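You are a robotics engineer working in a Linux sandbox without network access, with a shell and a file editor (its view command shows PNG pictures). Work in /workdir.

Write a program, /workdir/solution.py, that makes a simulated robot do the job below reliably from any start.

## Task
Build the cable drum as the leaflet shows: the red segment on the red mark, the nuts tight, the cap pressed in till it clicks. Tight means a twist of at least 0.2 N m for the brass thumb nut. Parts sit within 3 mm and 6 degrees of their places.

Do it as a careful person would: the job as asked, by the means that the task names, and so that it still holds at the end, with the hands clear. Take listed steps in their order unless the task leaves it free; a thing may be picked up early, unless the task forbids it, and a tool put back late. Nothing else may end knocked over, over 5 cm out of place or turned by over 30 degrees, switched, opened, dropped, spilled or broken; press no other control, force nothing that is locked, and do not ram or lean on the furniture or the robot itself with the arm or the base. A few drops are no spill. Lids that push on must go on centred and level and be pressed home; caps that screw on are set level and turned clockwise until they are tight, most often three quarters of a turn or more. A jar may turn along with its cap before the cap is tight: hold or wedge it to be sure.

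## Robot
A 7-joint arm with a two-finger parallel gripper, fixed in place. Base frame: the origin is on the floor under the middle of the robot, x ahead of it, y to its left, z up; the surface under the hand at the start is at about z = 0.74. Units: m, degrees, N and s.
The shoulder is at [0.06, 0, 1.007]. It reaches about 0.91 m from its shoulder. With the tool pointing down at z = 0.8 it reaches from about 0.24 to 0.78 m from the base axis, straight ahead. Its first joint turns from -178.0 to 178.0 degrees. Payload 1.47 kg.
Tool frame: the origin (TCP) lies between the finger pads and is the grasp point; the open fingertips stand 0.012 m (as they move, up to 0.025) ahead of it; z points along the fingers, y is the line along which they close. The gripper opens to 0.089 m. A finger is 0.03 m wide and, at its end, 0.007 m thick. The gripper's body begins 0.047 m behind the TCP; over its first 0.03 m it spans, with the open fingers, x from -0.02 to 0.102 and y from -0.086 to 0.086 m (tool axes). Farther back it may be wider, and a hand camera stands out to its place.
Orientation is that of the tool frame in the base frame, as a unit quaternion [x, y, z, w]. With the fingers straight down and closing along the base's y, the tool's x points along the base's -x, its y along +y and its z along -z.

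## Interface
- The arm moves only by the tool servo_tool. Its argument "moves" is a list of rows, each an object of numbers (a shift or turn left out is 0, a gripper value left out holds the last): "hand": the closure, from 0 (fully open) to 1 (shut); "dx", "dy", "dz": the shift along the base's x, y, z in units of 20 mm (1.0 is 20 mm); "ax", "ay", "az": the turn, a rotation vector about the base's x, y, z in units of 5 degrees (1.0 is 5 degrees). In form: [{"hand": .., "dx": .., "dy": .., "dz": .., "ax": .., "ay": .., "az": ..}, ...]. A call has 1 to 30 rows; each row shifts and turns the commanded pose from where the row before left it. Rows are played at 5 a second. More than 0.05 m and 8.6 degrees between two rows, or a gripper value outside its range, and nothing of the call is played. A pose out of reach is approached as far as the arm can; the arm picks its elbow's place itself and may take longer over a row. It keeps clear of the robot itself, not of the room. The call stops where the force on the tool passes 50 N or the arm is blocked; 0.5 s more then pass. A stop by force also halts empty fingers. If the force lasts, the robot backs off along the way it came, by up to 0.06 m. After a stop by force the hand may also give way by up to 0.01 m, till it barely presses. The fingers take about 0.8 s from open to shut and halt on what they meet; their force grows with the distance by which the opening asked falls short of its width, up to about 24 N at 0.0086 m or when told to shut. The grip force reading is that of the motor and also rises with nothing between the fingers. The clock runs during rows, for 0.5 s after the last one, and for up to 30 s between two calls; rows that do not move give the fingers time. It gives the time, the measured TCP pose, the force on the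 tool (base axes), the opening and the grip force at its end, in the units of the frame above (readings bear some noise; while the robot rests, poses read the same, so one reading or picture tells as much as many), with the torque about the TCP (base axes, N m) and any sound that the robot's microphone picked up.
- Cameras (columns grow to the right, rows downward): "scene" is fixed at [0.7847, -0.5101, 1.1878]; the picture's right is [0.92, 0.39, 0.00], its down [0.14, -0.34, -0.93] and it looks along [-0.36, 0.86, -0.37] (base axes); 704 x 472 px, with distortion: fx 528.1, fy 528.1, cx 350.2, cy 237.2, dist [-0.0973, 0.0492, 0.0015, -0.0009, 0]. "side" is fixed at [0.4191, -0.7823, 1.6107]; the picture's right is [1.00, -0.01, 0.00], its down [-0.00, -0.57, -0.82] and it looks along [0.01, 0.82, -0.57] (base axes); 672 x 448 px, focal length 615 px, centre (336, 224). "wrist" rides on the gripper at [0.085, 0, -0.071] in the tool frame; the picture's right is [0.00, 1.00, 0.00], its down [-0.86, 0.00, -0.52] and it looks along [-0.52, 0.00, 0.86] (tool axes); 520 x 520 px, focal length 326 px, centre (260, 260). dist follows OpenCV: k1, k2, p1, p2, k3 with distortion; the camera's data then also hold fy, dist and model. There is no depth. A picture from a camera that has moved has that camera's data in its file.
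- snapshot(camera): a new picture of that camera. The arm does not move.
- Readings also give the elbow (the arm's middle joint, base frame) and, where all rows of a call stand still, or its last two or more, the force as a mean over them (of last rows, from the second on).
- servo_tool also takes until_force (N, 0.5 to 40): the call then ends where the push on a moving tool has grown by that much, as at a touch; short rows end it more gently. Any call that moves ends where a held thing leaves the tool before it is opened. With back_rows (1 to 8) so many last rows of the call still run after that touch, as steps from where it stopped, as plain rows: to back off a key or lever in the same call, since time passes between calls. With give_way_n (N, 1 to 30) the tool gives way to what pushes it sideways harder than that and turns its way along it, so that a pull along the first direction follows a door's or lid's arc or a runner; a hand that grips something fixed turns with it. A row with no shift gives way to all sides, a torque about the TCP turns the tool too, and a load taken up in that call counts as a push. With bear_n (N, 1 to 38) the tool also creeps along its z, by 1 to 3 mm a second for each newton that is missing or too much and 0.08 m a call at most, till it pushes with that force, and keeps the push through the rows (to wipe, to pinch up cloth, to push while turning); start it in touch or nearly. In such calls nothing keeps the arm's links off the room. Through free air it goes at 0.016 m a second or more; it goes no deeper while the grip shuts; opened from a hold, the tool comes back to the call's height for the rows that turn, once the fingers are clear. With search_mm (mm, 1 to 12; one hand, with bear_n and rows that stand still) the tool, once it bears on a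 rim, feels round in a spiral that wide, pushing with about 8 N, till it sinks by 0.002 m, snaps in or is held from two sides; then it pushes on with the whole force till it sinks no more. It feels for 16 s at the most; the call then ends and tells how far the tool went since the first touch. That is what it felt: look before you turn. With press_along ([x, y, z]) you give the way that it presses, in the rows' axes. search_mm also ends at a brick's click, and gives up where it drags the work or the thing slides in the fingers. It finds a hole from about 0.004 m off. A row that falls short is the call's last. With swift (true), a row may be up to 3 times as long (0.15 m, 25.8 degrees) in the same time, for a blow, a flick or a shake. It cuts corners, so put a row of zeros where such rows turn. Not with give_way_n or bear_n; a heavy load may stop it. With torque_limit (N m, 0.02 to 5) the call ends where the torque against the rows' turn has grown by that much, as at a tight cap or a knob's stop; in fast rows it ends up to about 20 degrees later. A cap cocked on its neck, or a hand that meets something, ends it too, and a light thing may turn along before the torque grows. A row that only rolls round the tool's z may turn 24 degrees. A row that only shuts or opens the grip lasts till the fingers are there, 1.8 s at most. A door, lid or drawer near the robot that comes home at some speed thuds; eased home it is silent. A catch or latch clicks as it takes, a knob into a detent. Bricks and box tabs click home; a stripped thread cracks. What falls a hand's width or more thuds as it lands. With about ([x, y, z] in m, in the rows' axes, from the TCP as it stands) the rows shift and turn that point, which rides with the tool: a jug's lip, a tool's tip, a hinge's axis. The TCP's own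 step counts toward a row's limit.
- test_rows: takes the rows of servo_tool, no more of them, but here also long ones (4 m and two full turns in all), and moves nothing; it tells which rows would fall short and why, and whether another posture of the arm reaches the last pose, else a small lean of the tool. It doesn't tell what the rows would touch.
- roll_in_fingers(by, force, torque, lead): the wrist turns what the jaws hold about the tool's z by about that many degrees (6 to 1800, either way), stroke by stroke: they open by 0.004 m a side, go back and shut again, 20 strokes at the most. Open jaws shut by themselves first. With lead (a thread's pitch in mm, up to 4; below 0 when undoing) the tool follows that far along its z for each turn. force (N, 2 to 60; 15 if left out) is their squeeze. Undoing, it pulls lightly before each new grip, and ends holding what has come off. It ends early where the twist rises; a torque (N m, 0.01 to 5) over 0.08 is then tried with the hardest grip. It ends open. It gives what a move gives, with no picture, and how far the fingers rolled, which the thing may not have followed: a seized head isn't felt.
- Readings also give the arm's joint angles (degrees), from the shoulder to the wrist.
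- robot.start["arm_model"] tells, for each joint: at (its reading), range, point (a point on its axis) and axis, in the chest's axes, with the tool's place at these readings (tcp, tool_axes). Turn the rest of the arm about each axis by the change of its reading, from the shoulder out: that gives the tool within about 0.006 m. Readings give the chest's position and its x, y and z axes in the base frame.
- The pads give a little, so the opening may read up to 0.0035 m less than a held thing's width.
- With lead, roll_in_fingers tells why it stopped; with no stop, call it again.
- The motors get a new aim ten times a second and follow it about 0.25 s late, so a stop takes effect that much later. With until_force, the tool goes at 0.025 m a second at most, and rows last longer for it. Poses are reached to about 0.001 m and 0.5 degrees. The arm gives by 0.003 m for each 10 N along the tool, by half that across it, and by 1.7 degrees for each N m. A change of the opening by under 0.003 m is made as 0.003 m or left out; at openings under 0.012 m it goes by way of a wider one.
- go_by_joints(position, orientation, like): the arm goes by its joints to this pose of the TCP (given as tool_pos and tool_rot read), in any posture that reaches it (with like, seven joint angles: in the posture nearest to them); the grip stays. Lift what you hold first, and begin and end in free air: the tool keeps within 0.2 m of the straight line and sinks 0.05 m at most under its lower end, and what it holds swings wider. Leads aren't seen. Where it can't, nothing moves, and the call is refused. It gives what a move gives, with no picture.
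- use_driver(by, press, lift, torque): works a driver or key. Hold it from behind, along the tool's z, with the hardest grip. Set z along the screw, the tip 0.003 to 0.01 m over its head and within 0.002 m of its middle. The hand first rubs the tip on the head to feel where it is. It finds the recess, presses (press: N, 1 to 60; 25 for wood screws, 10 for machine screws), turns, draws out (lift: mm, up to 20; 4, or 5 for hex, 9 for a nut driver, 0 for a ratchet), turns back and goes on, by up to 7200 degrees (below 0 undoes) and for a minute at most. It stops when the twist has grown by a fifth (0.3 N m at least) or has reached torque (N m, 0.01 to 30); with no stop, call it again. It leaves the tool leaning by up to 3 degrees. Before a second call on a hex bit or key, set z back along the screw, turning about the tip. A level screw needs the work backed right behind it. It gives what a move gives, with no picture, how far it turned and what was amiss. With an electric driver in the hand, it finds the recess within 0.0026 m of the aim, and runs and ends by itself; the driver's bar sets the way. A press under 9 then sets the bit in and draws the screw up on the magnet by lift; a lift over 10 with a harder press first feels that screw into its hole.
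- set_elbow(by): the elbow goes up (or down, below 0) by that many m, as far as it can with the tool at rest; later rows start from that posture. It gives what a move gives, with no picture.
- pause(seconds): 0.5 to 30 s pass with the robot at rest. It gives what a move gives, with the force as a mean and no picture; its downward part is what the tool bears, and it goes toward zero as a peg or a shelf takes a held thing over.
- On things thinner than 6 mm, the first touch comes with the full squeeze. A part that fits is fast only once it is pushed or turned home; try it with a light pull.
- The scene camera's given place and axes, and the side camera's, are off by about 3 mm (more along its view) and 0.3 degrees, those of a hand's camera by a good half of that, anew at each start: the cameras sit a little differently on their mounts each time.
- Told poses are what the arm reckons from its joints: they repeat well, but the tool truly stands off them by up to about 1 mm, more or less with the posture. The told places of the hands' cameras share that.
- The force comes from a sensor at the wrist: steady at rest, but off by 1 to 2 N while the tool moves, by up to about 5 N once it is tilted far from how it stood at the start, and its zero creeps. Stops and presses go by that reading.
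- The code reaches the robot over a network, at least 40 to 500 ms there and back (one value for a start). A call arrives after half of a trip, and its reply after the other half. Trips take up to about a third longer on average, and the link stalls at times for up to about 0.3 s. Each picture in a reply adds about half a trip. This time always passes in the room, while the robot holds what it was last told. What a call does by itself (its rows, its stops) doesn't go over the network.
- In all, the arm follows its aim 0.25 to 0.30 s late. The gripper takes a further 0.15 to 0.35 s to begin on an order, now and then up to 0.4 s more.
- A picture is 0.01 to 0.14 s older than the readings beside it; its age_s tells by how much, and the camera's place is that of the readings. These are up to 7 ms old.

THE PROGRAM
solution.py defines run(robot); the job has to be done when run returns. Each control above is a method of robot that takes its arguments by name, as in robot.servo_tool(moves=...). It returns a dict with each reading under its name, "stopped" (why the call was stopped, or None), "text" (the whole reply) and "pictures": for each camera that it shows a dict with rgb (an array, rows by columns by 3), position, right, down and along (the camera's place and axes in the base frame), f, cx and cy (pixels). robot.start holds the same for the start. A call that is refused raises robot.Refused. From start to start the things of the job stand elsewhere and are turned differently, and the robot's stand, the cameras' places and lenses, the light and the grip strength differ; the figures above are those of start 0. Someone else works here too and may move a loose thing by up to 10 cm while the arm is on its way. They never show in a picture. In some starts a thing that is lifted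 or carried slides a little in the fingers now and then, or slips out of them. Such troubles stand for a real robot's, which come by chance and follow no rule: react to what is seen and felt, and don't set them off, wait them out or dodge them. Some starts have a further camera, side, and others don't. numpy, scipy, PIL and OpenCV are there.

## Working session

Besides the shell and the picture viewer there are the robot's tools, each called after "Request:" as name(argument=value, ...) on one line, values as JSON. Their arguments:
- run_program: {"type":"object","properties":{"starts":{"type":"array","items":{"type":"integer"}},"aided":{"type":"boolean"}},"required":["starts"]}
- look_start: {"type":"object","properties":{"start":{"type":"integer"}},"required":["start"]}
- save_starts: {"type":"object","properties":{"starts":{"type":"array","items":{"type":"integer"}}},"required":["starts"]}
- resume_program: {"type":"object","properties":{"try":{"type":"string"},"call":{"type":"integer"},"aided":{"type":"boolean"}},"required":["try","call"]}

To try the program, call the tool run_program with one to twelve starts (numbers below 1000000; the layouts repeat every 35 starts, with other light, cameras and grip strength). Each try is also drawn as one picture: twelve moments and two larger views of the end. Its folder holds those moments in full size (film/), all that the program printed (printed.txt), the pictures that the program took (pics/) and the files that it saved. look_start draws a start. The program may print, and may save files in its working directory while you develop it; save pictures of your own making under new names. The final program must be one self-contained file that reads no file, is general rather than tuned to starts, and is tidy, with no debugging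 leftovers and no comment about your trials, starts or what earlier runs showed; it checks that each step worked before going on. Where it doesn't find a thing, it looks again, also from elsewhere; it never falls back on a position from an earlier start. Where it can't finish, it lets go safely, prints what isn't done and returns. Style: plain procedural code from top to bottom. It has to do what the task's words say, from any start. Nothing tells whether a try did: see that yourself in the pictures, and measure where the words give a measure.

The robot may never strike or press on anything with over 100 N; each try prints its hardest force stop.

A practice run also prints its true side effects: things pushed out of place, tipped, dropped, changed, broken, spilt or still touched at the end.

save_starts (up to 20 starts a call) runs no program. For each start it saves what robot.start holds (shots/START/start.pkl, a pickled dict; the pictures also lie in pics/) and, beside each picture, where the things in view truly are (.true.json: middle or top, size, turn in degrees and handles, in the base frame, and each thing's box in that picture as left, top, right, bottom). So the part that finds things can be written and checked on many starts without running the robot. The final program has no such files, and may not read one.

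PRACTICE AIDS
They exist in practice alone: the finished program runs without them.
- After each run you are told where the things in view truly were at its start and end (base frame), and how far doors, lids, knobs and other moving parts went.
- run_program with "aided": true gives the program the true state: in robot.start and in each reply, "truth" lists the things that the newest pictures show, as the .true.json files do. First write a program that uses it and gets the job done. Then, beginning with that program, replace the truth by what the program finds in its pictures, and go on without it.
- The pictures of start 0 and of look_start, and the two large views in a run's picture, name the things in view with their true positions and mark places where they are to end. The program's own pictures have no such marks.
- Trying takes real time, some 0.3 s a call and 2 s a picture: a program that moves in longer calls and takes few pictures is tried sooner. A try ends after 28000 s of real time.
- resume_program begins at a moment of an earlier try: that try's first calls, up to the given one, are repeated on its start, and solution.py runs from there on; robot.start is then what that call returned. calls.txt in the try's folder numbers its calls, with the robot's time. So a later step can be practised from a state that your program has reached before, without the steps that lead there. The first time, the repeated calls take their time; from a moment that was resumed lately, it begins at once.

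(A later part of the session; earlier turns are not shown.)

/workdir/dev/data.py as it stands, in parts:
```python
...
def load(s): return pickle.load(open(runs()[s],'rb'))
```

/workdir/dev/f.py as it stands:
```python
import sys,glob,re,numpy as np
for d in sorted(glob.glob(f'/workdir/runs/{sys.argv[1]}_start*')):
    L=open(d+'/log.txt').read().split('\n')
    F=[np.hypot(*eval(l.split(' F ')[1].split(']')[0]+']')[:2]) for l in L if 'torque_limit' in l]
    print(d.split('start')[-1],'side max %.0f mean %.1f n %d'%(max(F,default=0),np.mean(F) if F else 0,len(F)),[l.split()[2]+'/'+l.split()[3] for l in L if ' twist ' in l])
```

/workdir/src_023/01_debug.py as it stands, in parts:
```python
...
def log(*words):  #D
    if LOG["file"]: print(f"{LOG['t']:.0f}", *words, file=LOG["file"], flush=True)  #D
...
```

Request:
run_program(starts=[94,102,103,70,73,76,83,98,78,100,87,97], aided=true)

```text
start 94: the program ran to its end; ended at 1233 s after 554 calls; force stops 0; side effects: none; picture: runs/024_start94/film.png
truly, at the start (base frame, m): red rim segment middle [0.355, 0.503, 0.765], turned -43.0 degrees; white rim segment middle [0.203, 0.471, 0.765], turned 58.0 degrees; white rim segment middle [0.411, 0.56, 0.765], turned -47.0 degrees; white rim segment middle [0.294, 0.692, 0.765], turned -1.0 degrees; white rim segment middle [0.298, 0.447, 0.765], turned -44.0 degrees; white rim segment middle [0.12, 0.51, 0.752], turned 135.0 degrees; top drum cheek middle [0.687, 0.206, 0.771], turned -45.0 degrees; spacer sleeve middle [0.221, 0.407, 0.748], turned -45.0 degrees; spacer sleeve middle [0.376, 0.323, 0.766], turned -45.0 degrees; spacer sleeve middle [0.384, 0.282, 0.766], turned 51.0 degrees; anchor pin middle [0.646, 0.052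, 0.776], turned -45.0 degrees; brass thumb nut middle [0.455, 0.243, 0.761], turned -45.0 degrees; brass thumb nut middle [0.498, 0.201, 0.761], turned -45.0 degrees; brass thumb nut middle [0.537, 0.138, 0.761], turned 89.0 degrees; shaft cap middle [0.592, 0.104, 0.763], turned -45.0 degrees; drum hub middle [0.507, 0.387, 0.798], turned -45.0 degrees
truly, at the end (base frame, m): red rim segment middle [0.452, 0.332, 0.799], turned -45.0 degrees; white rim segment middle [0.432, 0.407, 0.799], turned -105.0 degrees; white rim segment middle [0.563, 0.442, 0.799], turned 135.0 degrees; white rim segment middle [0.583, 0.366, 0.799], turned 75.0 degrees; white rim segment middle [0.488, 0.463, 0.799], turned -165.0 degrees; white rim segment middle [0.527, 0.311, 0.799], turned 15.0 degrees; top drum cheek middle [0.507, 0.387, 0.822], turned -45.0 degrees; spacer sleeve middle [0.455, 0.373, 0.8], turned 18.0 degrees; spacer sleeve middle [0.522, 0.439, 0.8], turned 60.0 degrees; spacer sleeve middle [0.545, 0.349, 0.8], turned 51.0 degrees; anchor pin middle [0.448, 0.329, 0.811], turned -43.0 degrees; brass thumb nut middle [0.522, 0.439, 0.824], turned -52.0 degrees; brass thumb nut middle [0.455, 0.373, 0.824], turned -53.0 degrees; brass thumb nut middle [0.545, 0.348, 0.824], turned 79.0 degrees; shaft cap middle [0.507, 0.387, 0.844], turned -44.0 degrees; drum hub middle [0.507, 0.387, 0.798], turned -45.0 degrees
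The drum is built.

start 102: the program ran to its end; ended at 1093 s after 505 calls; force stops 0; side effects: none; picture: runs/024_start102/film.png
truly, at the start (base frame, m): red rim segment middle [0.319, 0.468, 0.765], turned -43.0 degrees; white rim segment middle [0.29, 0.602, 0.765], turned 56.0 degrees; white rim segment middle [0.376, 0.524, 0.765], turned -47.0 degrees; white rim segment middle [0.258, 0.67, 0.765], turned -122.0 degrees; white rim segment middle [0.263, 0.411, 0.765], turned -44.0 degrees; white rim segment middle [0.158, 0.511, 0.765], turned 11.0 degrees; top drum cheek middle [0.652, 0.171, 0.771], turned -45.0 degrees; spacer sleeve middle [0.273, 0.293, 0.748], turned -46.0 degrees; spacer sleeve middle [0.234, 0.321, 0.748], turned -43.0 degrees; spacer sleeve middle [0.355, 0.246, 0.766], turned -72.0 degrees; anchor pin middle [0.598, 0.041, 0.774], turned -48.0 degrees; brass thumb nut middle [0.42, 0.208, 0.761], turned -45.0 degrees; brass thumb nut middle [0.462, 0.165, 0.761], turned -45.0 degrees; brass thumb nut middle [0.505, 0.123, 0.761], turned -45.0 degrees; shaft cap middle [0.557, 0.068, 0.763], turned -45.0 degrees; drum hub middle [0.472, 0.351, 0.798], turned -45.0 degrees
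truly, at the end (base frame, m): red rim segment middle [0.417, 0.296, 0.799], turned -45.0 degrees; white rim segment middle [0.452, 0.427, 0.799], turned -165.0 degrees; white rim segment middle [0.528, 0.407, 0.799], turned 135.0 degrees; white rim segment middle [0.396, 0.372, 0.799], turned -105.0 degrees; white rim segment middle [0.492, 0.276, 0.799], turned 15.0 degrees; white rim segment middle [0.548, 0.331, 0.799], turned 75.0 degrees; top drum cheek middle [0.472, 0.351, 0.822], turned -45.0 degrees; spacer sleeve middle [0.42, 0.338, 0.8], turned -60.0 degrees; spacer sleeve middle [0.51, 0.314, 0.8], turned 30.0 degrees; spacer sleeve middle [0.486, 0.404, 0.8], turned -28.0 degrees; anchor pin middle [0.413, 0.292, 0.811], turned -38.0 degrees; brass thumb nut middle [0.51, 0.313, 0.824], turned -51.0 degrees; brass thumb nut middle [0.486, 0.404, 0.824], turned -26.0 degrees; brass thumb nut middle [0.42, 0.338, 0.824], turned -27.0 degrees; shaft cap middle [0.472, 0.351, 0.844], turned -30.0 degrees; drum hub middle [0.472, 0.351, 0.798], turned -45.0 degrees
The drum is built.

start 103: the program ran to its end; ended at 952 s after 449 calls; force stops 0; side effects: none; picture: runs/024_start103/film.png
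truly, at the start (base frame, m): red rim segment middle [0.425, 0.503, 0.765], turned -43.0 degrees; white rim segment middle [0.305, 0.633, 0.765], turned 151.0 degrees; white rim segment middle [0.482, 0.56, 0.765], turned -47.0 degrees; white rim segment middle [0.395, 0.702, 0.765], turned 28.0 degrees; white rim segment middle [0.369, 0.447, 0.765], turned -44.0 degrees; white rim segment middle [0.268, 0.515, 0.765], turned 11.0 degrees; top drum cheek middle [0.758, 0.206, 0.771], turned -45.0 degrees; spacer sleeve middle [0.325, 0.428, 0.766], turned 162.0 degrees; spacer sleeve middle [0.407, 0.329, 0.766], turned -11.0 degrees; spacer sleeve middle [0.483, 0.286, 0.766], turned -45.0 degrees; anchor pin middle [0.717, 0.052, 0.776], turned -45.0 degrees; brass thumb nut middle [0.624, 0.155, 0.761], turned 123.0 degrees; brass thumb nut middle [0.524, 0.241, 0.761], turned 78.0 degrees; brass thumb nut middle [0.364, 0.351, 0.751], turned -36.0 degrees; shaft cap middle [0.663, 0.104, 0.763], turned -45.0 degrees
truly, at the end (base frame, m): red rim segment middle [0.523, 0.332, 0.799], turned -45.0 degrees; white rim segment middle [0.503, 0.408, 0.799], turned -105.0 degrees; white rim segment middle [0.633, 0.442, 0.799], turned 135.0 degrees; white rim segment middle [0.654, 0.367, 0.799], turned 75.0 degrees; white rim segment middle [0.558, 0.463, 0.799], turned -165.0 degrees; white rim segment middle [0.598, 0.311, 0.799], turned 15.0 degrees; top drum cheek middle [0.578, 0.387, 0.822], turned -45.0 degrees; spacer sleeve middle [0.527, 0.373, 0.8], turned 162.0 degrees; spacer sleeve middle [0.592, 0.44, 0.8], turned 63.0 degrees; spacer sleeve middle [0.616, 0.349, 0.8], turned -120.0 degrees; anchor pin middle [0.519, 0.329, 0.811], turned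 -45.0 degrees; brass thumb nut middle [0.616, 0.349, 0.824], turned 116.0 degrees; brass thumb nut middle [0.592, 0.439, 0.824], turned 69.0 degrees; brass thumb nut middle [0.526, 0.373, 0.824], turned -39.0 degrees; shaft cap middle [0.578, 0.387, 0.844], turned -45.0 degrees; drum hub middle [0.578, 0.387, 0.798], turned -45.0 degrees
The drum is built.

start 70: the program ran to its end; ended at 1070 s after 456 calls; force stops 0; side effects: none; picture: runs/024_start70/film.png
truly, at the start (base frame, m): red rim segment middle [0.355, 0.433, 0.765], turned -43.0 degrees; white rim segment middle [0.28, 0.48, 0.765], turned -136.0 degrees; white rim segment middle [0.411, 0.489, 0.765], turned -47.0 degrees; white rim segment middle [0.269, 0.628, 0.763], turned 100.0 degrees; white rim segment middle [0.298, 0.376, 0.765], turned -44.0 degrees; white rim segment middle [0.188, 0.488, 0.765], turned -136.0 degrees; top drum cheek middle [0.687, 0.136, 0.771], turned -45.0 degrees; spacer sleeve middle [0.182, 0.409, 0.766], turned 127.0 degrees; spacer sleeve middle [0.244, 0.364, 0.766], turned 123.0 degrees; spacer sleeve middle [0.325, 0.551, 0.766], turned -119.0 degrees; anchor pin middle [0.646, -0.019, 0.776], turned -45.0 degrees; brass thumb nut middle [0.375, 0.24, 0.761], turned -72.0 degrees; brass thumb nut middle [0.472, 0.161, 0.761], turned 71.0 degrees; brass thumb nut middle [0.532, 0.066, 0.761], turned 120.0 degrees; shaft cap middle [0.592, 0.033, 0.763], turned -45.0 degrees; drum parts board middle [0.486, 0.295, 0.76], turned -45.0 degrees
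truly, at the end (base frame, m): red rim segment middle [0.452, 0.261, 0.799], turned -45.0 degrees; white rim segment middle [0.432, 0.337, 0.799], turned -105.0 degrees; white rim segment middle [0.563, 0.372, 0.799], turned 135.0 degrees; white rim segment middle [0.528, 0.241, 0.799], turned 15.0 degrees; white rim segment middle [0.487, 0.393, 0.799], turned -165.0 degrees; white rim segment middle [0.584, 0.296, 0.799], turned 75.0 degrees; top drum cheek middle [0.508, 0.316, 0.822], turned -45.0 degrees; spacer sleeve middle [0.545, 0.278, 0.8], turned 113.0 degrees; spacer sleeve middle [0.455, 0.303, 0.8], turned 18.0 degrees; spacer sleeve middle [0.522, 0.369, 0.8], turned -29.0 degrees; anchor pin middle [0.449, 0.258, 0.811], turned -15.0 degrees; brass thumb nut middle [0.522, 0.369, 0.824], turned -81.0 degrees; brass thumb nut middle [0.546, 0.278, 0.824], turned 62.0 degrees; brass thumb nut middle [0.455, 0.303, 0.824], turned 80.0 degrees; shaft cap middle [0.508, 0.317, 0.844], turned -16.0 degrees; drum hub middle [0.508, 0.317, 0.798], turned -45.0 degrees
The drum is built.

start 73: the program ran to its end; ended at 1237 s after 526 calls; force stops 0; side effects: none; picture: runs/024_start73/film.png
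truly, at the start (base frame, m): red rim segment middle [0.284, 0.433, 0.765], turned -43.0 degrees; white rim segment middle [0.198, 0.548, 0.765], turned 138.0 degrees; white rim segment middle [0.341, 0.489, 0.765], turned -47.0 degrees; white rim segment middle [0.234, 0.617, 0.765], turned -180.0 degrees; white rim segment middle [0.227, 0.376, 0.765], turned -44.0 degrees; white rim segment middle [0.111, 0.511, 0.765], turned 14.0 degrees; top drum cheek middle [0.617, 0.136, 0.771], turned -45.0 degrees; spacer sleeve middle [0.135, 0.346, 0.748], turned -42.0 degrees; spacer sleeve middle [0.305, 0.252, 0.766], turned -45.0 degrees; spacer sleeve middle [0.303, 0.185, 0.748], turned 133.0 degrees; anchor pin middle [0.577, -0.039, 0.775], turned -83.0 degrees; brass thumb nut middle [0.385, 0.172, 0.761], turned -45.0 degrees; brass thumb nut middle [0.446, 0.12, 0.761], turned -49.0 degrees; brass thumb nut middle [0.47, 0.088, 0.761], turned -45.0 degrees; shaft cap middle [0.538, 0.012, 0.763], turned 161.0 degrees; drum parts board middle [0.415, 0.295, 0.76], turned -45.0 degrees
truly, at the end (base frame, m): red rim segment middle [0.381, 0.261, 0.799], turned -45.0 degrees; white rim segment middle [0.456, 0.24, 0.799], turned 14.0 degrees; white rim segment middle [0.512, 0.295, 0.799], turned 75.0 degrees; white rim segment middle [0.361, 0.337, 0.799], turned -105.0 degrees; white rim segment middle [0.492, 0.371, 0.799], turned 135.0 degrees; white rim segment middle [0.417, 0.392, 0.799], turned -166.0 degrees; top drum cheek middle [0.437, 0.316, 0.822], turned -45.0 degrees; spacer sleeve middle [0.474, 0.277, 0.8], turned 28.0 degrees; spacer sleeve middle [0.451, 0.368, 0.8], turned -30.0 degrees; spacer sleeve middle [0.384, 0.302, 0.8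], turned 177.0 degrees; anchor pin middle [0.378, 0.257, 0.811], turned -64.0 degrees; brass thumb nut middle [0.384, 0.302, 0.824], turned -83.0 degrees; brass thumb nut middle [0.451, 0.368, 0.824], turned -73.0 degrees; brass thumb nut middle [0.475, 0.277, 0.824], turned -37.0 degrees; shaft cap middle [0.437, 0.316, 0.844], turned 175.0 degrees; drum hub middle [0.437, 0.316, 0.798], turned -45.0 degrees
The drum is built.

start 76: the program ran to its end; ended at 1063 s after 538 calls; force stops 0; side effects: none; picture: runs/024_start76/film.png
truly, at the start (base frame, m): red rim segment middle [0.39, 0.468, 0.765], turned -43.0 degrees; white rim segment middle [0.3, 0.558, 0.765], turned -48.0 degrees; white rim segment middle [0.447, 0.524, 0.765], turned -47.0 degrees; white rim segment middle [0.362, 0.66, 0.765], turned 47.0 degrees; white rim segment middle [0.334, 0.411, 0.765], turned -44.0 degrees; white rim segment middle [0.213, 0.532, 0.765], turned 109.0 degrees; top drum cheek middle [0.723, 0.171, 0.771], turned -45.0 degrees; spacer sleeve middle [0.254, 0.428, 0.766], turned -91.0 degrees; spacer sleeve middle [0.334, 0.312, 0.752], turned 14.0 degrees; spacer sleeve middle [0.296, 0.367, 0.766], turned -170.0 degrees; anchor pin middle [0.682, 0.017, 0.776], turned -45.0 degrees; brass thumb nut middle [0.485, 0.195, 0.761], turned -100.0 degrees; brass thumb nut middle [0.533, 0.165, 0.761], turned -45.0 degrees; brass thumb nut middle [0.409, 0.3, 0.761], turned 61.0 degrees; shaft cap middle [0.631, 0.061, 0.763], turned 131.0 degrees
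truly, at the end (base frame, m): red rim segment middle [0.487, 0.297, 0.799], turned -45.0 degrees; white rim segment middle [0.598, 0.408, 0.799], turned 135.0 degrees; white rim segment middle [0.618, 0.332, 0.799], turned 75.0 degrees; white rim segment middle [0.523, 0.428, 0.799], turned -165.0 degrees; white rim segment middle [0.562, 0.277, 0.799], turned 15.0 degrees; white rim segment middle [0.467, 0.373, 0.799], turned -105.0 degrees; top drum cheek middle [0.543, 0.353, 0.822], turned -45.0 degrees; spacer sleeve middle [0.49, 0.338, 0.8], turned -136.0 degrees; spacer sleeve middle [0.557, 0.405, 0.8], turned 24.0 degrees; spacer sleeve middle [0.581, 0.314, 0.8], turned 176.0 degrees; anchor pin middle [0.484, 0.293, 0.811], turned -30.0 degrees; brass thumb nut middle [0.581, 0.314, 0.824], turned -110.0 degrees; brass thumb nut middle [0.49, 0.338, 0.824], turned -25.0 degrees; brass thumb nut middle [0.557, 0.404, 0.824], turned 49.0 degrees; shaft cap middle [0.543, 0.352, 0.844], turned 169.0 degrees; drum hub middle [0.543, 0.352, 0.798], turned -45.0 degrees
The drum is built.

start 83: the program ran to its end; ended at 962 s after 478 calls; force stops 0; side effects: none; picture: runs/024_start83/film.png
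truly, at the start (base frame, m): red rim segment middle [0.461, 0.468, 0.765], turned -43.0 degrees; white rim segment middle [0.362, 0.598, 0.765], turned -33.0 degrees; white rim segment middle [0.518, 0.524, 0.765], turned -47.0 degrees; white rim segment middle [0.481, 0.647, 0.763], turned -133.0 degrees; white rim segment middle [0.404, 0.411, 0.765], turned -44.0 degrees; white rim segment middle [0.264, 0.557, 0.763], turned -29.0 degrees; top drum cheek middle [0.793, 0.171, 0.771], turned -45.0 degrees; spacer sleeve middle [0.243, 0.466, 0.748], turned -51.0 degrees; spacer sleeve middle [0.357, 0.341, 0.748], turned -45.0 degrees; spacer sleeve middle [0.468, 0.518, 0.766], turned 62.0 degrees; anchor pin middle [0.752, 0.017, 0.776], turned -45.0 degrees; brass thumb nut middle [0.561, 0.208, 0.761], turned -45.0 degrees; brass thumb nut middle [0.593, 0.171, 0.761], turned 80.0 degrees; brass thumb nut middle [0.646, 0.123, 0.761], turned -45.0 degrees; shaft cap middle [0.698, 0.068, 0.763], turned -45.0 degrees
truly, at the end (base frame, m): red rim segment middle [0.558, 0.296, 0.799], turned -45.0 degrees; white rim segment middle [0.689, 0.331, 0.799], turned 75.0 degrees; white rim segment middle [0.669, 0.406, 0.799], turned 135.0 degrees; white rim segment middle [0.593, 0.427, 0.799], turned -166.0 degrees; white rim segment middle [0.538, 0.372, 0.799], turned -105.0 degrees; white rim segment middle [0.633, 0.275, 0.799], turned 15.0 degrees; top drum cheek middle [0.614, 0.351, 0.822], turned -45.0 degrees; spacer sleeve middle [0.651, 0.313, 0.8], turned -91.0 degrees; spacer sleeve middle [0.561, 0.337, 0.8], turned -15.0 degrees; spacer sleeve middle [0.628, 0.403, 0.8], turned 170.0 degrees; anchor pin middle [0.555, 0.293, 0.811], turned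 -45.0 degrees; brass thumb nut middle [0.628, 0.403, 0.824], turned -40.0 degrees; brass thumb nut middle [0.651, 0.313, 0.824], turned 71.0 degrees; brass thumb nut middle [0.561, 0.338, 0.824], turned -24.0 degrees; shaft cap middle [0.613, 0.351, 0.844], turned -45.0 degrees; drum hub middle [0.613, 0.351, 0.798], turned -45.0 degrees
The drum is built.

start 98: the program ran to its end; ended at 1427 s after 573 calls; force stops 0; side effects: none; picture: runs/024_start98/film.png
truly, at the start (base frame, m): red rim segment middle [0.249, 0.468, 0.765], turned -43.0 degrees; white rim segment middle [0.148, 0.581, 0.765], turned 150.0 degrees; white rim segment middle [0.305, 0.524, 0.765], turned -47.0 degrees; white rim segment middle [0.193, 0.651, 0.765], turned 159.0 degrees; white rim segment middle [0.183, 0.422, 0.765], turned -113.0 degrees; white rim segment middle [0.038, 0.516, 0.765], turned -100.0 degrees; top drum cheek middle [0.581, 0.171, 0.771], turned -45.0 degrees; spacer sleeve middle [0.224, 0.25, 0.748], turned -42.0 degrees; spacer sleeve middle [0.184, 0.304, 0.748], turned 134.0 degrees; spacer sleeve middle [0.355, 0.151, 0.752], turned 89.0 degrees; anchor pin middle [0.531, 0.031, 0.776], turned 137.0 degrees; brass thumb nut middle [0.349, 0.208, 0.761], turned -45.0 degrees; brass thumb nut middle [0.392, 0.165, 0.761], turned -45.0 degrees; brass thumb nut middle [0.411, 0.125, 0.761], turned 56.0 degrees; shaft cap middle [0.486, 0.068, 0.763], turned -45.0 degrees; drum hub middle [0.401, 0.351, 0.798], turned -45.0 degrees
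truly, at the end (base frame, m): red rim segment middle [0.346, 0.296, 0.799], turned -45.0 degrees; white rim segment middle [0.381, 0.427, 0.799], turned -165.0 degrees; white rim segment middle [0.457, 0.407, 0.799], turned 135.0 degrees; white rim segment middle [0.421, 0.276, 0.799], turned 15.0 degrees; white rim segment middle [0.477, 0.331, 0.799], turned 75.0 degrees; white rim segment middle [0.325, 0.372, 0.799], turned -105.0 degrees; top drum cheek middle [0.401, 0.351, 0.822], turned -45.0 degrees; spacer sleeve middle [0.349, 0.337, 0.8], turned 37.0 degrees; spacer sleeve middle [0.439, 0.313, 0.8], turned -52.0 degrees; spacer sleeve middle [0.415, 0.404, 0.8], turned 120.0 degrees; anchor pin middle [0.343, 0.292, 0.811], turned -17.0 degrees; brass thumb nut middle [0.415, 0.404, 0.824], turned -55.0 degrees; brass thumb nut middle [0.439, 0.313, 0.824], turned -52.0 degrees; brass thumb nut middle [0.349, 0.338, 0.824], turned 48.0 degrees; shaft cap middle [0.401, 0.351, 0.844], turned -47.0 degrees; drum hub middle [0.401, 0.351, 0.798], turned -45.0 degrees
The drum is built.

start 78: the program ran to its end; ended at 1101 s after 508 calls; force stops 0; side effects: none; picture: runs/024_start78/film.png
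truly, at the start (base frame, m): red rim segment middle [0.355, 0.503, 0.765], turned -43.0 degrees; white rim segment middle [0.264, 0.593, 0.765], turned -48.0 degrees; white rim segment middle [0.411, 0.56, 0.765], turned -47.0 degrees; white rim segment middle [0.336, 0.651, 0.765], turned -4.0 degrees; white rim segment middle [0.298, 0.447, 0.765], turned -44.0 degrees; white rim segment middle [0.135, 0.597, 0.755], turned -150.0 degrees; top drum cheek middle [0.687, 0.206, 0.771], turned -45.0 degrees; spacer sleeve middle [0.26, 0.533, 0.766], turned 67.0 degrees; spacer sleeve middle [0.374, 0.264, 0.748], turned 133.0 degrees; spacer sleeve middle [0.3, 0.375, 0.766], turned 43.0 degrees; anchor pin middle [0.646, 0.052, 0.776], turned -45.0 degrees; brass thumb nut middle [0.472, 0.242, 0.761], turned -36.0 degrees; brass thumb nut middle [0.477, 0.185, 0.761], turned -153.0 degrees; brass thumb nut middle [0.545, 0.126, 0.761], turned 36.0 degrees; shaft cap middle [0.592, 0.104, 0.763], turned -45.0 degrees; drum hub middle [0.507, 0.387, 0.798], turned -45.0 degrees
truly, at the end (base frame, m): red rim segment middle [0.452, 0.332, 0.799], turned -45.0 degrees; white rim segment middle [0.487, 0.462, 0.799], turned -165.0 degrees; white rim segment middle [0.563, 0.442, 0.799], turned 135.0 degrees; white rim segment middle [0.583, 0.366, 0.799], turned 75.0 degrees; white rim segment middle [0.527, 0.311, 0.799], turned 15.0 degrees; white rim segment middle [0.432, 0.407, 0.799], turned -105.0 degrees; top drum cheek middle [0.508, 0.387, 0.822], turned -45.0 degrees; spacer sleeve middle [0.522, 0.439, 0.8], turned 118.0 degrees; spacer sleeve middle [0.456, 0.373, 0.8], turned 5.0 degrees; spacer sleeve middle [0.545, 0.348, 0.8], turned -138.0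 degrees; anchor pin middle [0.448, 0.328, 0.811], turned -45.0 degrees; brass thumb nut middle [0.545, 0.348, 0.824], turned -44.0 degrees; brass thumb nut middle [0.521, 0.439, 0.824], turned -162.0 degrees; brass thumb nut middle [0.455, 0.373, 0.824], turned 23.0 degrees; shaft cap middle [0.507, 0.387, 0.844], turned -45.0 degrees; drum hub middle [0.507, 0.387, 0.798], turned -45.0 degrees
The drum is built.

start 100: the program ran to its end; ended at 1049 s after 492 calls; force stops 0; side effects: none; picture: runs/024_start100/film.png
truly, at the start (base frame, m): red rim segment middle [0.249, 0.468, 0.765], turned -43.0 degrees; white rim segment middle [0.064, 0.536, 0.765], turned -129.0 degrees; white rim segment middle [0.305, 0.524, 0.765], turned -47.0 degrees; white rim segment middle [0.232, 0.663, 0.765], turned -87.0 degrees; white rim segment middle [0.192, 0.411, 0.765], turned -44.0 degrees; white rim segment middle [0.069, 0.409, 0.755], turned -53.0 degrees; top drum cheek middle [0.581, 0.171, 0.771], turned -45.0 degrees; spacer sleeve middle [0.115, 0.471, 0.766], turned -130.0 degrees; spacer sleeve middle [0.17, 0.362, 0.766], turned -122.0 degrees; spacer sleeve middle [0.306, 0.251, 0.766], turned -45.0 degrees; anchor pin middle [0.645, -0.049, 0.749], turned 50.0 degrees; brass thumb nut middle [0.349, 0.208, 0.761], turned -45.0 degrees; brass thumb nut middle [0.4, 0.149, 0.761], turned 83.0 degrees; brass thumb nut middle [0.434, 0.123, 0.761], turned -45.0 degrees; shaft cap middle [0.486, 0.068, 0.763], turned -45.0 degrees; drum hub middle [0.401, 0.351, 0.798], turned -45.0 degrees
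truly, at the end (base frame, m): red rim segment middle [0.346, 0.295, 0.799], turned -44.0 degrees; white rim segment middle [0.381, 0.427, 0.799], turned -165.0 degrees; white rim segment middle [0.457, 0.407, 0.799], turned 135.0 degrees; white rim segment middle [0.477, 0.331, 0.799], turned 75.0 degrees; white rim segment middle [0.421, 0.276, 0.799], turned 15.0 degrees; white rim segment middle [0.325, 0.372, 0.799], turned -105.0 degrees; top drum cheek middle [0.402, 0.351, 0.822], turned -45.0 degrees; spacer sleeve middle [0.415, 0.404, 0.8], turned -86.0 degrees; spacer sleeve middle [0.349, 0.337, 0.8], turned 178.0 degrees; spacer sleeve middle [0.44, 0.313, 0.8], turned -120.0 degrees; anchor pin middle [0.343, 0.292, 0.811], turned 71.0 degrees; brass thumb nut middle [0.439, 0.313, 0.824], turned -53.0 degrees; brass thumb nut middle [0.415, 0.403, 0.824], turned 90.0 degrees; brass thumb nut middle [0.349, 0.337, 0.824], turned -38.0 degrees; shaft cap middle [0.401, 0.351, 0.844], turned -30.0 degrees; drum hub middle [0.401, 0.351, 0.798], turned -45.0 degrees
The drum is built.

start 87: the program ran to its end; ended at 1157 s after 568 calls; force stops 0; side effects: none; picture: runs/024_start87/film.png
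truly, at the start (base frame, m): red rim segment middle [0.446, 0.481, 0.765], turned -28.0 degrees; white rim segment middle [0.302, 0.614, 0.752], turned 36.0 degrees; white rim segment middle [0.517, 0.524, 0.765], turned -47.0 degrees; white rim segment middle [0.454, 0.69, 0.752], turned -39.0 degrees; white rim segment middle [0.404, 0.411, 0.765], turned -44.0 degrees; white rim segment middle [0.341, 0.401, 0.765], turned 145.0 degrees; top drum cheek middle [0.793, 0.171, 0.771], turned -45.0 degrees; spacer sleeve middle [0.262, 0.525, 0.766], turned 109.0 degrees; spacer sleeve middle [0.432, 0.269, 0.748], turned -42.0 degrees; spacer sleeve middle [0.518, 0.251, 0.766], turned -45.0 degrees; anchor pin middle [0.709, 0.062, 0.774], turned 104.0 degrees; brass thumb nut middle [0.561, 0.208, 0.761], turned -45.0 degrees; brass thumb nut middle [0.562, 0.123, 0.748], turned -151.0 degrees; brass thumb nut middle [0.646, 0.123, 0.761], turned -45.0 degrees; shaft cap middle [0.677, 0.095, 0.763], turned 137.0 degrees
truly, at the end (base frame, m): red rim segment middle [0.558, 0.295, 0.799], turned -45.0 degrees; white rim segment middle [0.633, 0.275, 0.799], turned 15.0 degrees; white rim segment middle [0.668, 0.406, 0.799], turned 134.0 degrees; white rim segment middle [0.537, 0.371, 0.799], turned -105.0 degrees; white rim segment middle [0.689, 0.331, 0.799], turned 75.0 degrees; white rim segment middle [0.593, 0.427, 0.799], turned -165.0 degrees; top drum cheek middle [0.613, 0.35, 0.822], turned -45.0 degrees; spacer sleeve middle [0.627, 0.404, 0.8], turned 141.0 degrees; spacer sleeve middle [0.56, 0.337, 0.8], turned -61.0 degrees; spacer sleeve middle [0.651, 0.312, 0.8], turned -90.0 degrees; anchor pin middle [0.554, 0.292, 0.811], turned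 105.0 degrees; brass thumb nut middle [0.651, 0.313, 0.824], turned -38.0 degrees; brass thumb nut middle [0.627, 0.403, 0.824], turned 66.0 degrees; brass thumb nut middle [0.561, 0.337, 0.824], turned -25.0 degrees; shaft cap middle [0.613, 0.351, 0.844], turned 165.0 degrees; drum hub middle [0.613, 0.351, 0.798], turned -45.0 degrees
The drum is built.

start 97: the program ran to its end; ended at 1115 s after 483 calls; force stops 0; side effects: none; picture: runs/024_start97/film.png
truly, at the start (base frame, m): red rim segment middle [0.425, 0.362, 0.765], turned -43.0 degrees; white rim segment middle [0.319, 0.486, 0.765], turned 158.0 degrees; white rim segment middle [0.482, 0.418, 0.765], turned -47.0 degrees; white rim segment middle [0.348, 0.566, 0.763], turned 142.0 degrees; white rim segment middle [0.369, 0.305, 0.765], turned -44.0 degrees; white rim segment middle [0.285, 0.417, 0.765], turned 121.0 degrees; top drum cheek middle [0.758, 0.065, 0.771], turned -45.0 degrees; spacer sleeve middle [0.409, 0.218, 0.766], turned -45.0 degrees; spacer sleeve middle [0.433, 0.131, 0.748], turned -44.0 degrees; spacer sleeve middle [0.274, 0.283, 0.748], turned -46.0 degrees; anchor pin middle [0.667, -0.065, 0.774], turned -51.0 degrees; brass thumb nut middle [0.526, 0.102, 0.761], turned -45.0 degrees; brass thumb nut middle [0.482, 0.129, 0.761], turned -35.0 degrees; brass thumb nut middle [0.606, -0.001, 0.761], turned 69.0 degrees; shaft cap middle [0.66, -0.033, 0.763], turned -46.0 degrees; drum parts board middle [0.557, 0.224, 0.76], turned -45.0 degrees
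truly, at the end (base frame, m): red rim segment middle [0.522, 0.19, 0.799], turned -45.0 degrees; white rim segment middle [0.558, 0.321, 0.799], turned -165.0 degrees; white rim segment middle [0.634, 0.301, 0.799], turned 134.0 degrees; white rim segment middle [0.502, 0.266, 0.799], turned -105.0 degrees; white rim segment middle [0.653, 0.225, 0.799], turned 75.0 degrees; white rim segment middle [0.598, 0.17, 0.799], turned 15.0 degrees; top drum cheek middle [0.578, 0.246, 0.822], turned -45.0 degrees; spacer sleeve middle [0.592, 0.298, 0.8], turned -30.0 degrees; spacer sleeve middle [0.616, 0.207, 0.8], turned -178.0 degrees; spacer sleeve middle [0.525, 0.232, 0.8], turned -46.0 degrees; anchor pin middle [0.519, 0.187, 0.811], turned -91.0 degrees; brass thumb nut middle [0.526, 0.232, 0.824], turned -52.0 degrees; brass thumb nut middle [0.616, 0.207, 0.824], turned -44.0 degrees; brass thumb nut middle [0.592, 0.298, 0.824], turned 59.0 degrees; shaft cap middle [0.578, 0.246, 0.844], turned -31.0 degrees; drum hub middle [0.578, 0.246, 0.798], turned -45.0 degrees
The drum is built.
```

```bash
cd /workdir && rm -rf src_024 && cp -r src src_024 && python3 dev/f.py 024; N=7 python3 dev/r.py 024 | cut -c1-200
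```

```text
100 side max 4 mean 1.4 n 25 ['0.28/27.8', '0.28/28.1', '0.27/27.9']
102 side max 5 mean 1.8 n 27 ['0.33/27.7', '0.25/27.8', '0.28/28.0']
103 side max 5 mean 1.8 n 26 ['0.26/22.2', '0.27/22.4', '0.25/21.5']
70 side max 3 mean 1.6 n 25 ['0.32/27.2', '0.3/27.1', '0.28/27.2']
73 side max 3 mean 1.7 n 25 ['0.27/22.2', '0.24/21.9', '0.27/21.8']
76 side max 4 mean 1.3 n 26 ['0.26/27.7', '0.28/27.6', '0.29/27.5']
78 side max 4 mean 1.5 n 26 ['0.25/27.9', '0.26/28.1', '0.27/27.7']
83 side max 4 mean 1.3 n 27 ['0.29/27.5', '0.28/28.1', '0.31/28.2']
87 side max 5 mean 2.0 n 29 ['0.23/22.0', '0.23/21.9', '0.27/21.7', '0.26/22.1', '0.25/21.7']
94 side max 4 mean 1.4 n 26 ['0.28/22.5', '0.23/22.4', '0.24/22.7', '0.25/22.9', '0.25/22.9']
97 side max 3 mean 1.3 n 26 ['0.26/23.1', '0.3/23.0', '0.26/22.6']
98 side max 4 mean 1.7 n 25 ['0.28/27.8', '0.25/28.3', '0.28/28.2']
== 70 The drum is built. t 1067

== 73 The drum is built. t 1235
7:sleeve 480 lowered [0.4 -0.5 -0.0 | -0.0 -0.1 -0.0] [-0.7, -0.8, 3.2]
8:sleeve 499 plan None
8:sleeve 499 aside plan (10.94, 'w16 t-80 c0.7 g16', '[-348.0 -119.0 13.5] tilt 15 yaw -115')
8:sleeve 499 aside plan (5.62, 'w16 t-90 c0.0 g16', '[-192.0 -35.0 7.9] tilt 90 yaw 163')
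8:sleeve 541 inspect sleeve [67, 68] 0.42 [-234.2 -192.3 -5.0] tilt 90 yaw -176 moved [0.5 -0.3 -0.0] 
10:cheek 636 gone pin -0.0 [352.8 -152.3 35.9] tilt 0 yaw 45 [77]
10:cheek 706 found pin 0.64 [418.4 -183.8 19.5] tilt 16 yaw -175 TRUTH [-4.4 -15.6 -10.9] tilt 91 vs 16
== 76 The drum is built. t 1062
4:white 221 inspect white [31, 32] 0.7 [-341.2 92.2 16.9] tilt 2 yaw -88 moved [0.3 0.8 2.9] TRUTH [-1.8 -1.8 -4.6] tilt 0 vs 2
4:white 240 slid 34 0.67 [-0.5 0.2 1.6 | -0.2 -1.3 1.0] 
7:sleeve 352 inspect sleeve [49, 50] 0.54 [-120.2 -175.3 -1.3] tilt 0 yaw 45 moved [2.2 -0.6 -0.2] 
7:sleeve 352 gone sleeve -0.0 [-258.0 -149.8 12.0] tilt 0 yaw 45 [50]
7:sleeve 352 found sleeve 0.63 [-172.8 -108.9 11.9] tilt 0 yaw 45 
8:sleeve 423 lowered [-0.1 0.0 -1.5 | -0.4 0.2 -0.1] [0.1, -1.4, 1.3]
9:sleeve 463 lowered [-0.1 0.2 -1.1 | -0.1 -0.2 -0.1] [0.4, -0.3, 1.6]
... 26 more
== 78 The drum is built. t 1099
6:white 309 plan None
6:white 309 aside plan (6.42, 'w24 t0 c1.6 g16', '[-492.0 -119.0 3.3] tilt 40 yaw 125')
6:white 348 inspect white [45, 46] 0.79 [-489.3 -115.1 -0.7] tilt 0 yaw 123 moved [4.9 0.9 -4.7] 
7:sleeve 415 lowered [0.1 0.4 -0.8 | -0.1 -0.2 0.0] [-0.5, -1.7, 3.2]
9:sleeve 496 grip 64 0.27 [0.9 -0.2 0.5 | 0.0 -0.1 -0.0] TRUTH [4.3 0.3 -0.8] tilt 2 vs 0
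9:sleeve 496 slid 64 0.55 [5.9 0.0 -2.8 | -0.0 -4.2 0.0] TRUTH [-1.6 0.3 2.1] tilt 2 vs 4
9:sleeve 499 slid 65 0.49 [-0.5 -0.1 0.7 | -0.0 8.0 0.0] 
... 4 more
== 83 The drum is built. t 961
4:white 239 lowered [0.1 1.0 12.6 | -0.0 -0.5 -0.2] [-0.7, 0.4, 0.5]
4:white 242 lowered [-0.5 -0.6 12.9 | 0.3 -0.8 -0.2] [0.2, 0.4, 0.9]
4:white 245 lowered [1.2 1.7 13.5 | -0.1 -0.3 -0.1] [-0.2, 0.1, 0.8]
4:white 250 lowered [-0.2 0.4 11.1 | 0.0 -0.4 0.3] [-0.4, 0.3, -0.4]
4:white 254 lowered [-0.5 0.1 -0.3 | 0.2 -0.3 0.5] [1.7, 0.1, 3.4]
7:sleeve 366 lowered [0.5 0.6 43.1 | 0.2 -0.3 0.1] [-0.7, 0.0, -0.3]
7:sleeve 372 lowered [0.1 -0.5 -1.6 | 0.2 0.1 0.1] [-1.0, 2.5, 2.6]
== 87 The drum is built. t 1155
5:white 266 plan None
5:white 266 aside plan (15.76, 'w24 t38 c14.1 g70 tip[ 0. 0. -25.]', '[-276.0 -11.0 12.0] tilt 0 yaw 65')
5:white 266 aside plan (17.12, 'w24 t38 c14.1 g70 tip[ 0. 0. -25.]', '[-204.0 -119.0 20.2] tilt 30 yaw 165')
5:white 299 inspect white [39, 40] 0.72 [-400.6 -33.7 -1.0] tilt 0 yaw -99 moved [-0.4 0.3 -0.2] 
6:white 359 slid 47 0.66 [-0.2 -2.2 -1.1 | -5.8 0.2 7.2] TRUTH [2.1 2.3 -1.1] tilt 8 vs 0
6:white 367 slid 49 0.64 [-0.8 0.0 1.4 | -0.2 3.5 0.8] TRUTH [2.8 2.5 -2.3] tilt 9 vs 3
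6:white 371 lowered [0.5 -0.4 14.7 | 0.5 -0.3 0.3] [-0.1, -0.6, 1.1]
... 12 more
== 94 The drum is built. t 1231
2:white 185 grip 24 0.27 [0.5 -0.6 0.5 | -0.0 -0.1 -0.1] TRUTH [4.2 0.5 4.4] tilt 0 vs 0
2:white 185 slid 24 0.75 [3.8 -0.0 2.9 | 0.0 0.0 1.7] 
3:white 208 inspect white [27, 28] 0.77 [-363.9 62.4 15.1] tilt 0 yaw -136 moved [0.7 0.7 -2.0] TRUTH [-0.0 -1.2 -3.9] tilt 0 vs 0
5:white 311 inspect white [40, 41] 0.69 [-361.3 -182.0 -1.0] tilt 0 yaw 0 moved [1.0 -0.4 -0.1] 
5:white 311 gone white -0.04 [-270.8 -153.9 11.9] tilt 0 yaw -77 [40, 41]
5:white 360 found white 0.74 [-251.7 -62.9 12.1] tilt 0 yaw -93 
6:white 426 call 180 F [0.4, -0.4, -0.1] {'stopped': 'row 1: the held thing left the tool'}
... 6 more
== 97 The drum is built. t 1112
14:pin 963 plan None
14:pin 963 aside plan (3.67, 'w18 t-160 c1.3 g16', '[-240.0 -59.0 11.0] tilt 120 yaw -75')
14:pin 1025 inspect pin [89, 90] 0.53 [-317.4 -66.7 9.2] tilt 90 yaw 13 moved [-1.2 6.8 -2.5] 
== 98 The drum is built. t 1425
3:white 300 call 111 F [0.4, 0.3, 0.0] {'stopped': 'row 9: the held thing left the tool', 'heard': 'thud'}
3:white 300 travel failed True [386.8 -166.0 -53.7 | -0.3 0.2 -162.0] [88.5, 9.2, -2.6, 116.8, 0.9, 53.8, 27.8] [ 38. 20. 0. 111. 0. 49. 143.]
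3:white 300 carry failed False
3:white 300 DROPPED [-320.8 -112.5 150.2] tilt 180 yaw 102
3:white 314 found white 0.81 [-326.4 -110.6 14.2] tilt 0 yaw 82 
3:white 323 inspect white [42, 43] 0.77 [-209.1 -104.7 14.4] tilt 1 yaw 113 moved [0.0 0.1 2.1] 
6:white 478 slid 60 0.69 [-2.9 -0.5 2.0 | -0.1 -0.0 -2.3] 
... 16 more
== 100 The drum is built. t 1047
6:white 301 plan None
6:white 301 aside plan (14.33, 'w24 t-15 c10.4 g19 tip[32. 0. 0.]', '[-192.0 -47.0 12.0] tilt 0 yaw 65')
6:white 301 aside plan (7.48, 'w24 t-15 c1.9 g16', '[-264.0 -11.0 19.3] tilt 40 yaw 105')
6:white 350 inspect white [45, 46] 0.79 [-274.8 -15.7 12.5] tilt 90 yaw 104 moved [-11.3 5.1 -7.3] 
6:white 350 plan None
6:white 350 aside plan (5.83, 'w24 t0 c1.6 g16', '[-264.0 -11.0 16.3] tilt 40 yaw 125')
6:white 381 inspect white [49, 50] 0.76 [-257.4 -10.5 14.4] tilt 1 yaw 107 moved [4.9 -4.6 -3.1] 
... 3 more
== 102 The drum is built. t 1092
8:sleeve 443 plan None
8:sleeve 443 aside plan (7.57, 'w16 t80 c0.6 g16', '[-276.0 -119.0 16.5] tilt 15 yaw 25')
8:sleeve 443 aside plan (2.52, 'w16 t70 c0.9 g16', '[-276.0 -119.0 7.9] tilt 90 yaw 57')
8:sleeve 485 inspect sleeve [66, 67] 0.54 [-146.8 -189.6 -5.1] tilt 90 yaw -177 moved [-0.5 0.7 -0.1] 
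13:nut 902 lowered [-0.0 -0.3 6.2 | 0.2 0.1 -0.4] [0.8, 0.1, 0.1]
== 103 The drum is built. t 950
3:white 213 slid 29 0.74 [-0.2 1.1 0.2 | 1.3 -0.3 -2.4] 
```

```bash
cd /workdir && cat > dev/overturn.py <<'EOF'
import sys, glob, pickle, re, numpy as np
for run in sys.argv[1:]:
  for d in sorted(glob.glob(f'runs/{run}_start*')):
    views=[]
    with open(d+'/views.pkl','rb') as f:
        while True:
            try: p,s,t=pickle.load(f)
            except EOFError: break
            views.append((s['reading']['tool_pos'], t))
    lines=open(d+'/log.txt').read().split('\n')
    out=[]; grip=None; tw=[]
    for l in lines:
        m=re.search(r' grip (\d+) ',l)
        if m: grip=int(m.group(1)); tw=[]
        m=re.search(r'twist ([\d.]+)',l)
        if m: tw.append(float(m.group(1)))
        m=re.search(r'seated \[(\d+)',l)
        if m and tw:
            def nut(n):
                pos,t=views[n-1]; t=t['things'] if isinstance(t,dict) else t
                c=[x for x in t if 'nut' in x['name']]
                return min(c,key=lambda x:np.linalg.norm(np.array(x['centre'])-pos))
            a,b=nut(grip),nut(int(m.group(1)))
            k=[k for k in a if 'turn' in k or 'yaw' in k][0]
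            out.append(f"{(b[k]-a[k]+180)%360-180:.1f}/{max(tw)}"); tw=[]
    print(d[5:],out)
EOF
python3 dev/overturn.py 023 024
```

```text
023_start71 ['-8.0/0.28', '-9.0/0.27', '-10.0/0.25']
023_start72 ['-5.0/0.27', '-7.0/0.27', '-7.0/0.25']
023_start74 ['-8.0/0.25', '-8.0/0.24', '-8.0/0.26']
023_start79 ['-8.0/0.27', '-8.0/0.25', '-8.0/0.29']
023_start80 ['-9.0/0.28', '-7.0/0.27', '-10.0/0.3']
023_start81 ['-11.0/0.29', '-7.0/0.26', '-9.0/0.28']
023_start82 ['-9.0/0.27', '-8.0/0.25', '-8.0/0.26']
023_start85 ['-7.0/0.26', '-9.0/0.26', '-7.0/0.23']
023_start90 ['-12.0/0.25', '-9.0/0.3', '-10.0/0.27']
023_start91 ['-7.0/0.27', '-7.0/0.27', '-10.0/0.33']
023_start92 ['-8.0/0.25', '-8.0/0.26', '-9.0/0.28']
023_start93 ['-8.0/0.22', '-8.0/0.24', '-7.0/0.22']
024_start100 ['-8.0/0.28', '-8.0/0.28', '-8.0/0.27']
024_start102 ['-11.0/0.33', '-6.0/0.25', '-11.0/0.28']
024_start103 ['-7.0/0.26', '-7.0/0.27', '-10.0/0.25']
024_start70 ['-10.0/0.32', '-10.0/0.3', '-8.0/0.28']
024_start73 ['-8.0/0.27', '-7.0/0.24', '-9.0/0.27']
024_start76 ['-10.0/0.26', '-10.0/0.28', '-12.0/0.29']
024_start78 ['-10.0/0.25', '-8.0/0.26', '-9.0/0.27']
024_start83 ['-9.0/0.29', '-9.0/0.28', '-10.0/0.31']
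024_start87 ['-10.0/0.27', '-8.0/0.26', '-8.0/0.25']
024_start94 ['-8.0/0.28', '-10.0/0.25', '-7.0/0.25']
024_start97 ['-7.0/0.26', '-8.0/0.3', '-10.0/0.26']
024_start98 ['-8.0/0.28', '-7.0/0.25', '-10.0/0.28']
```

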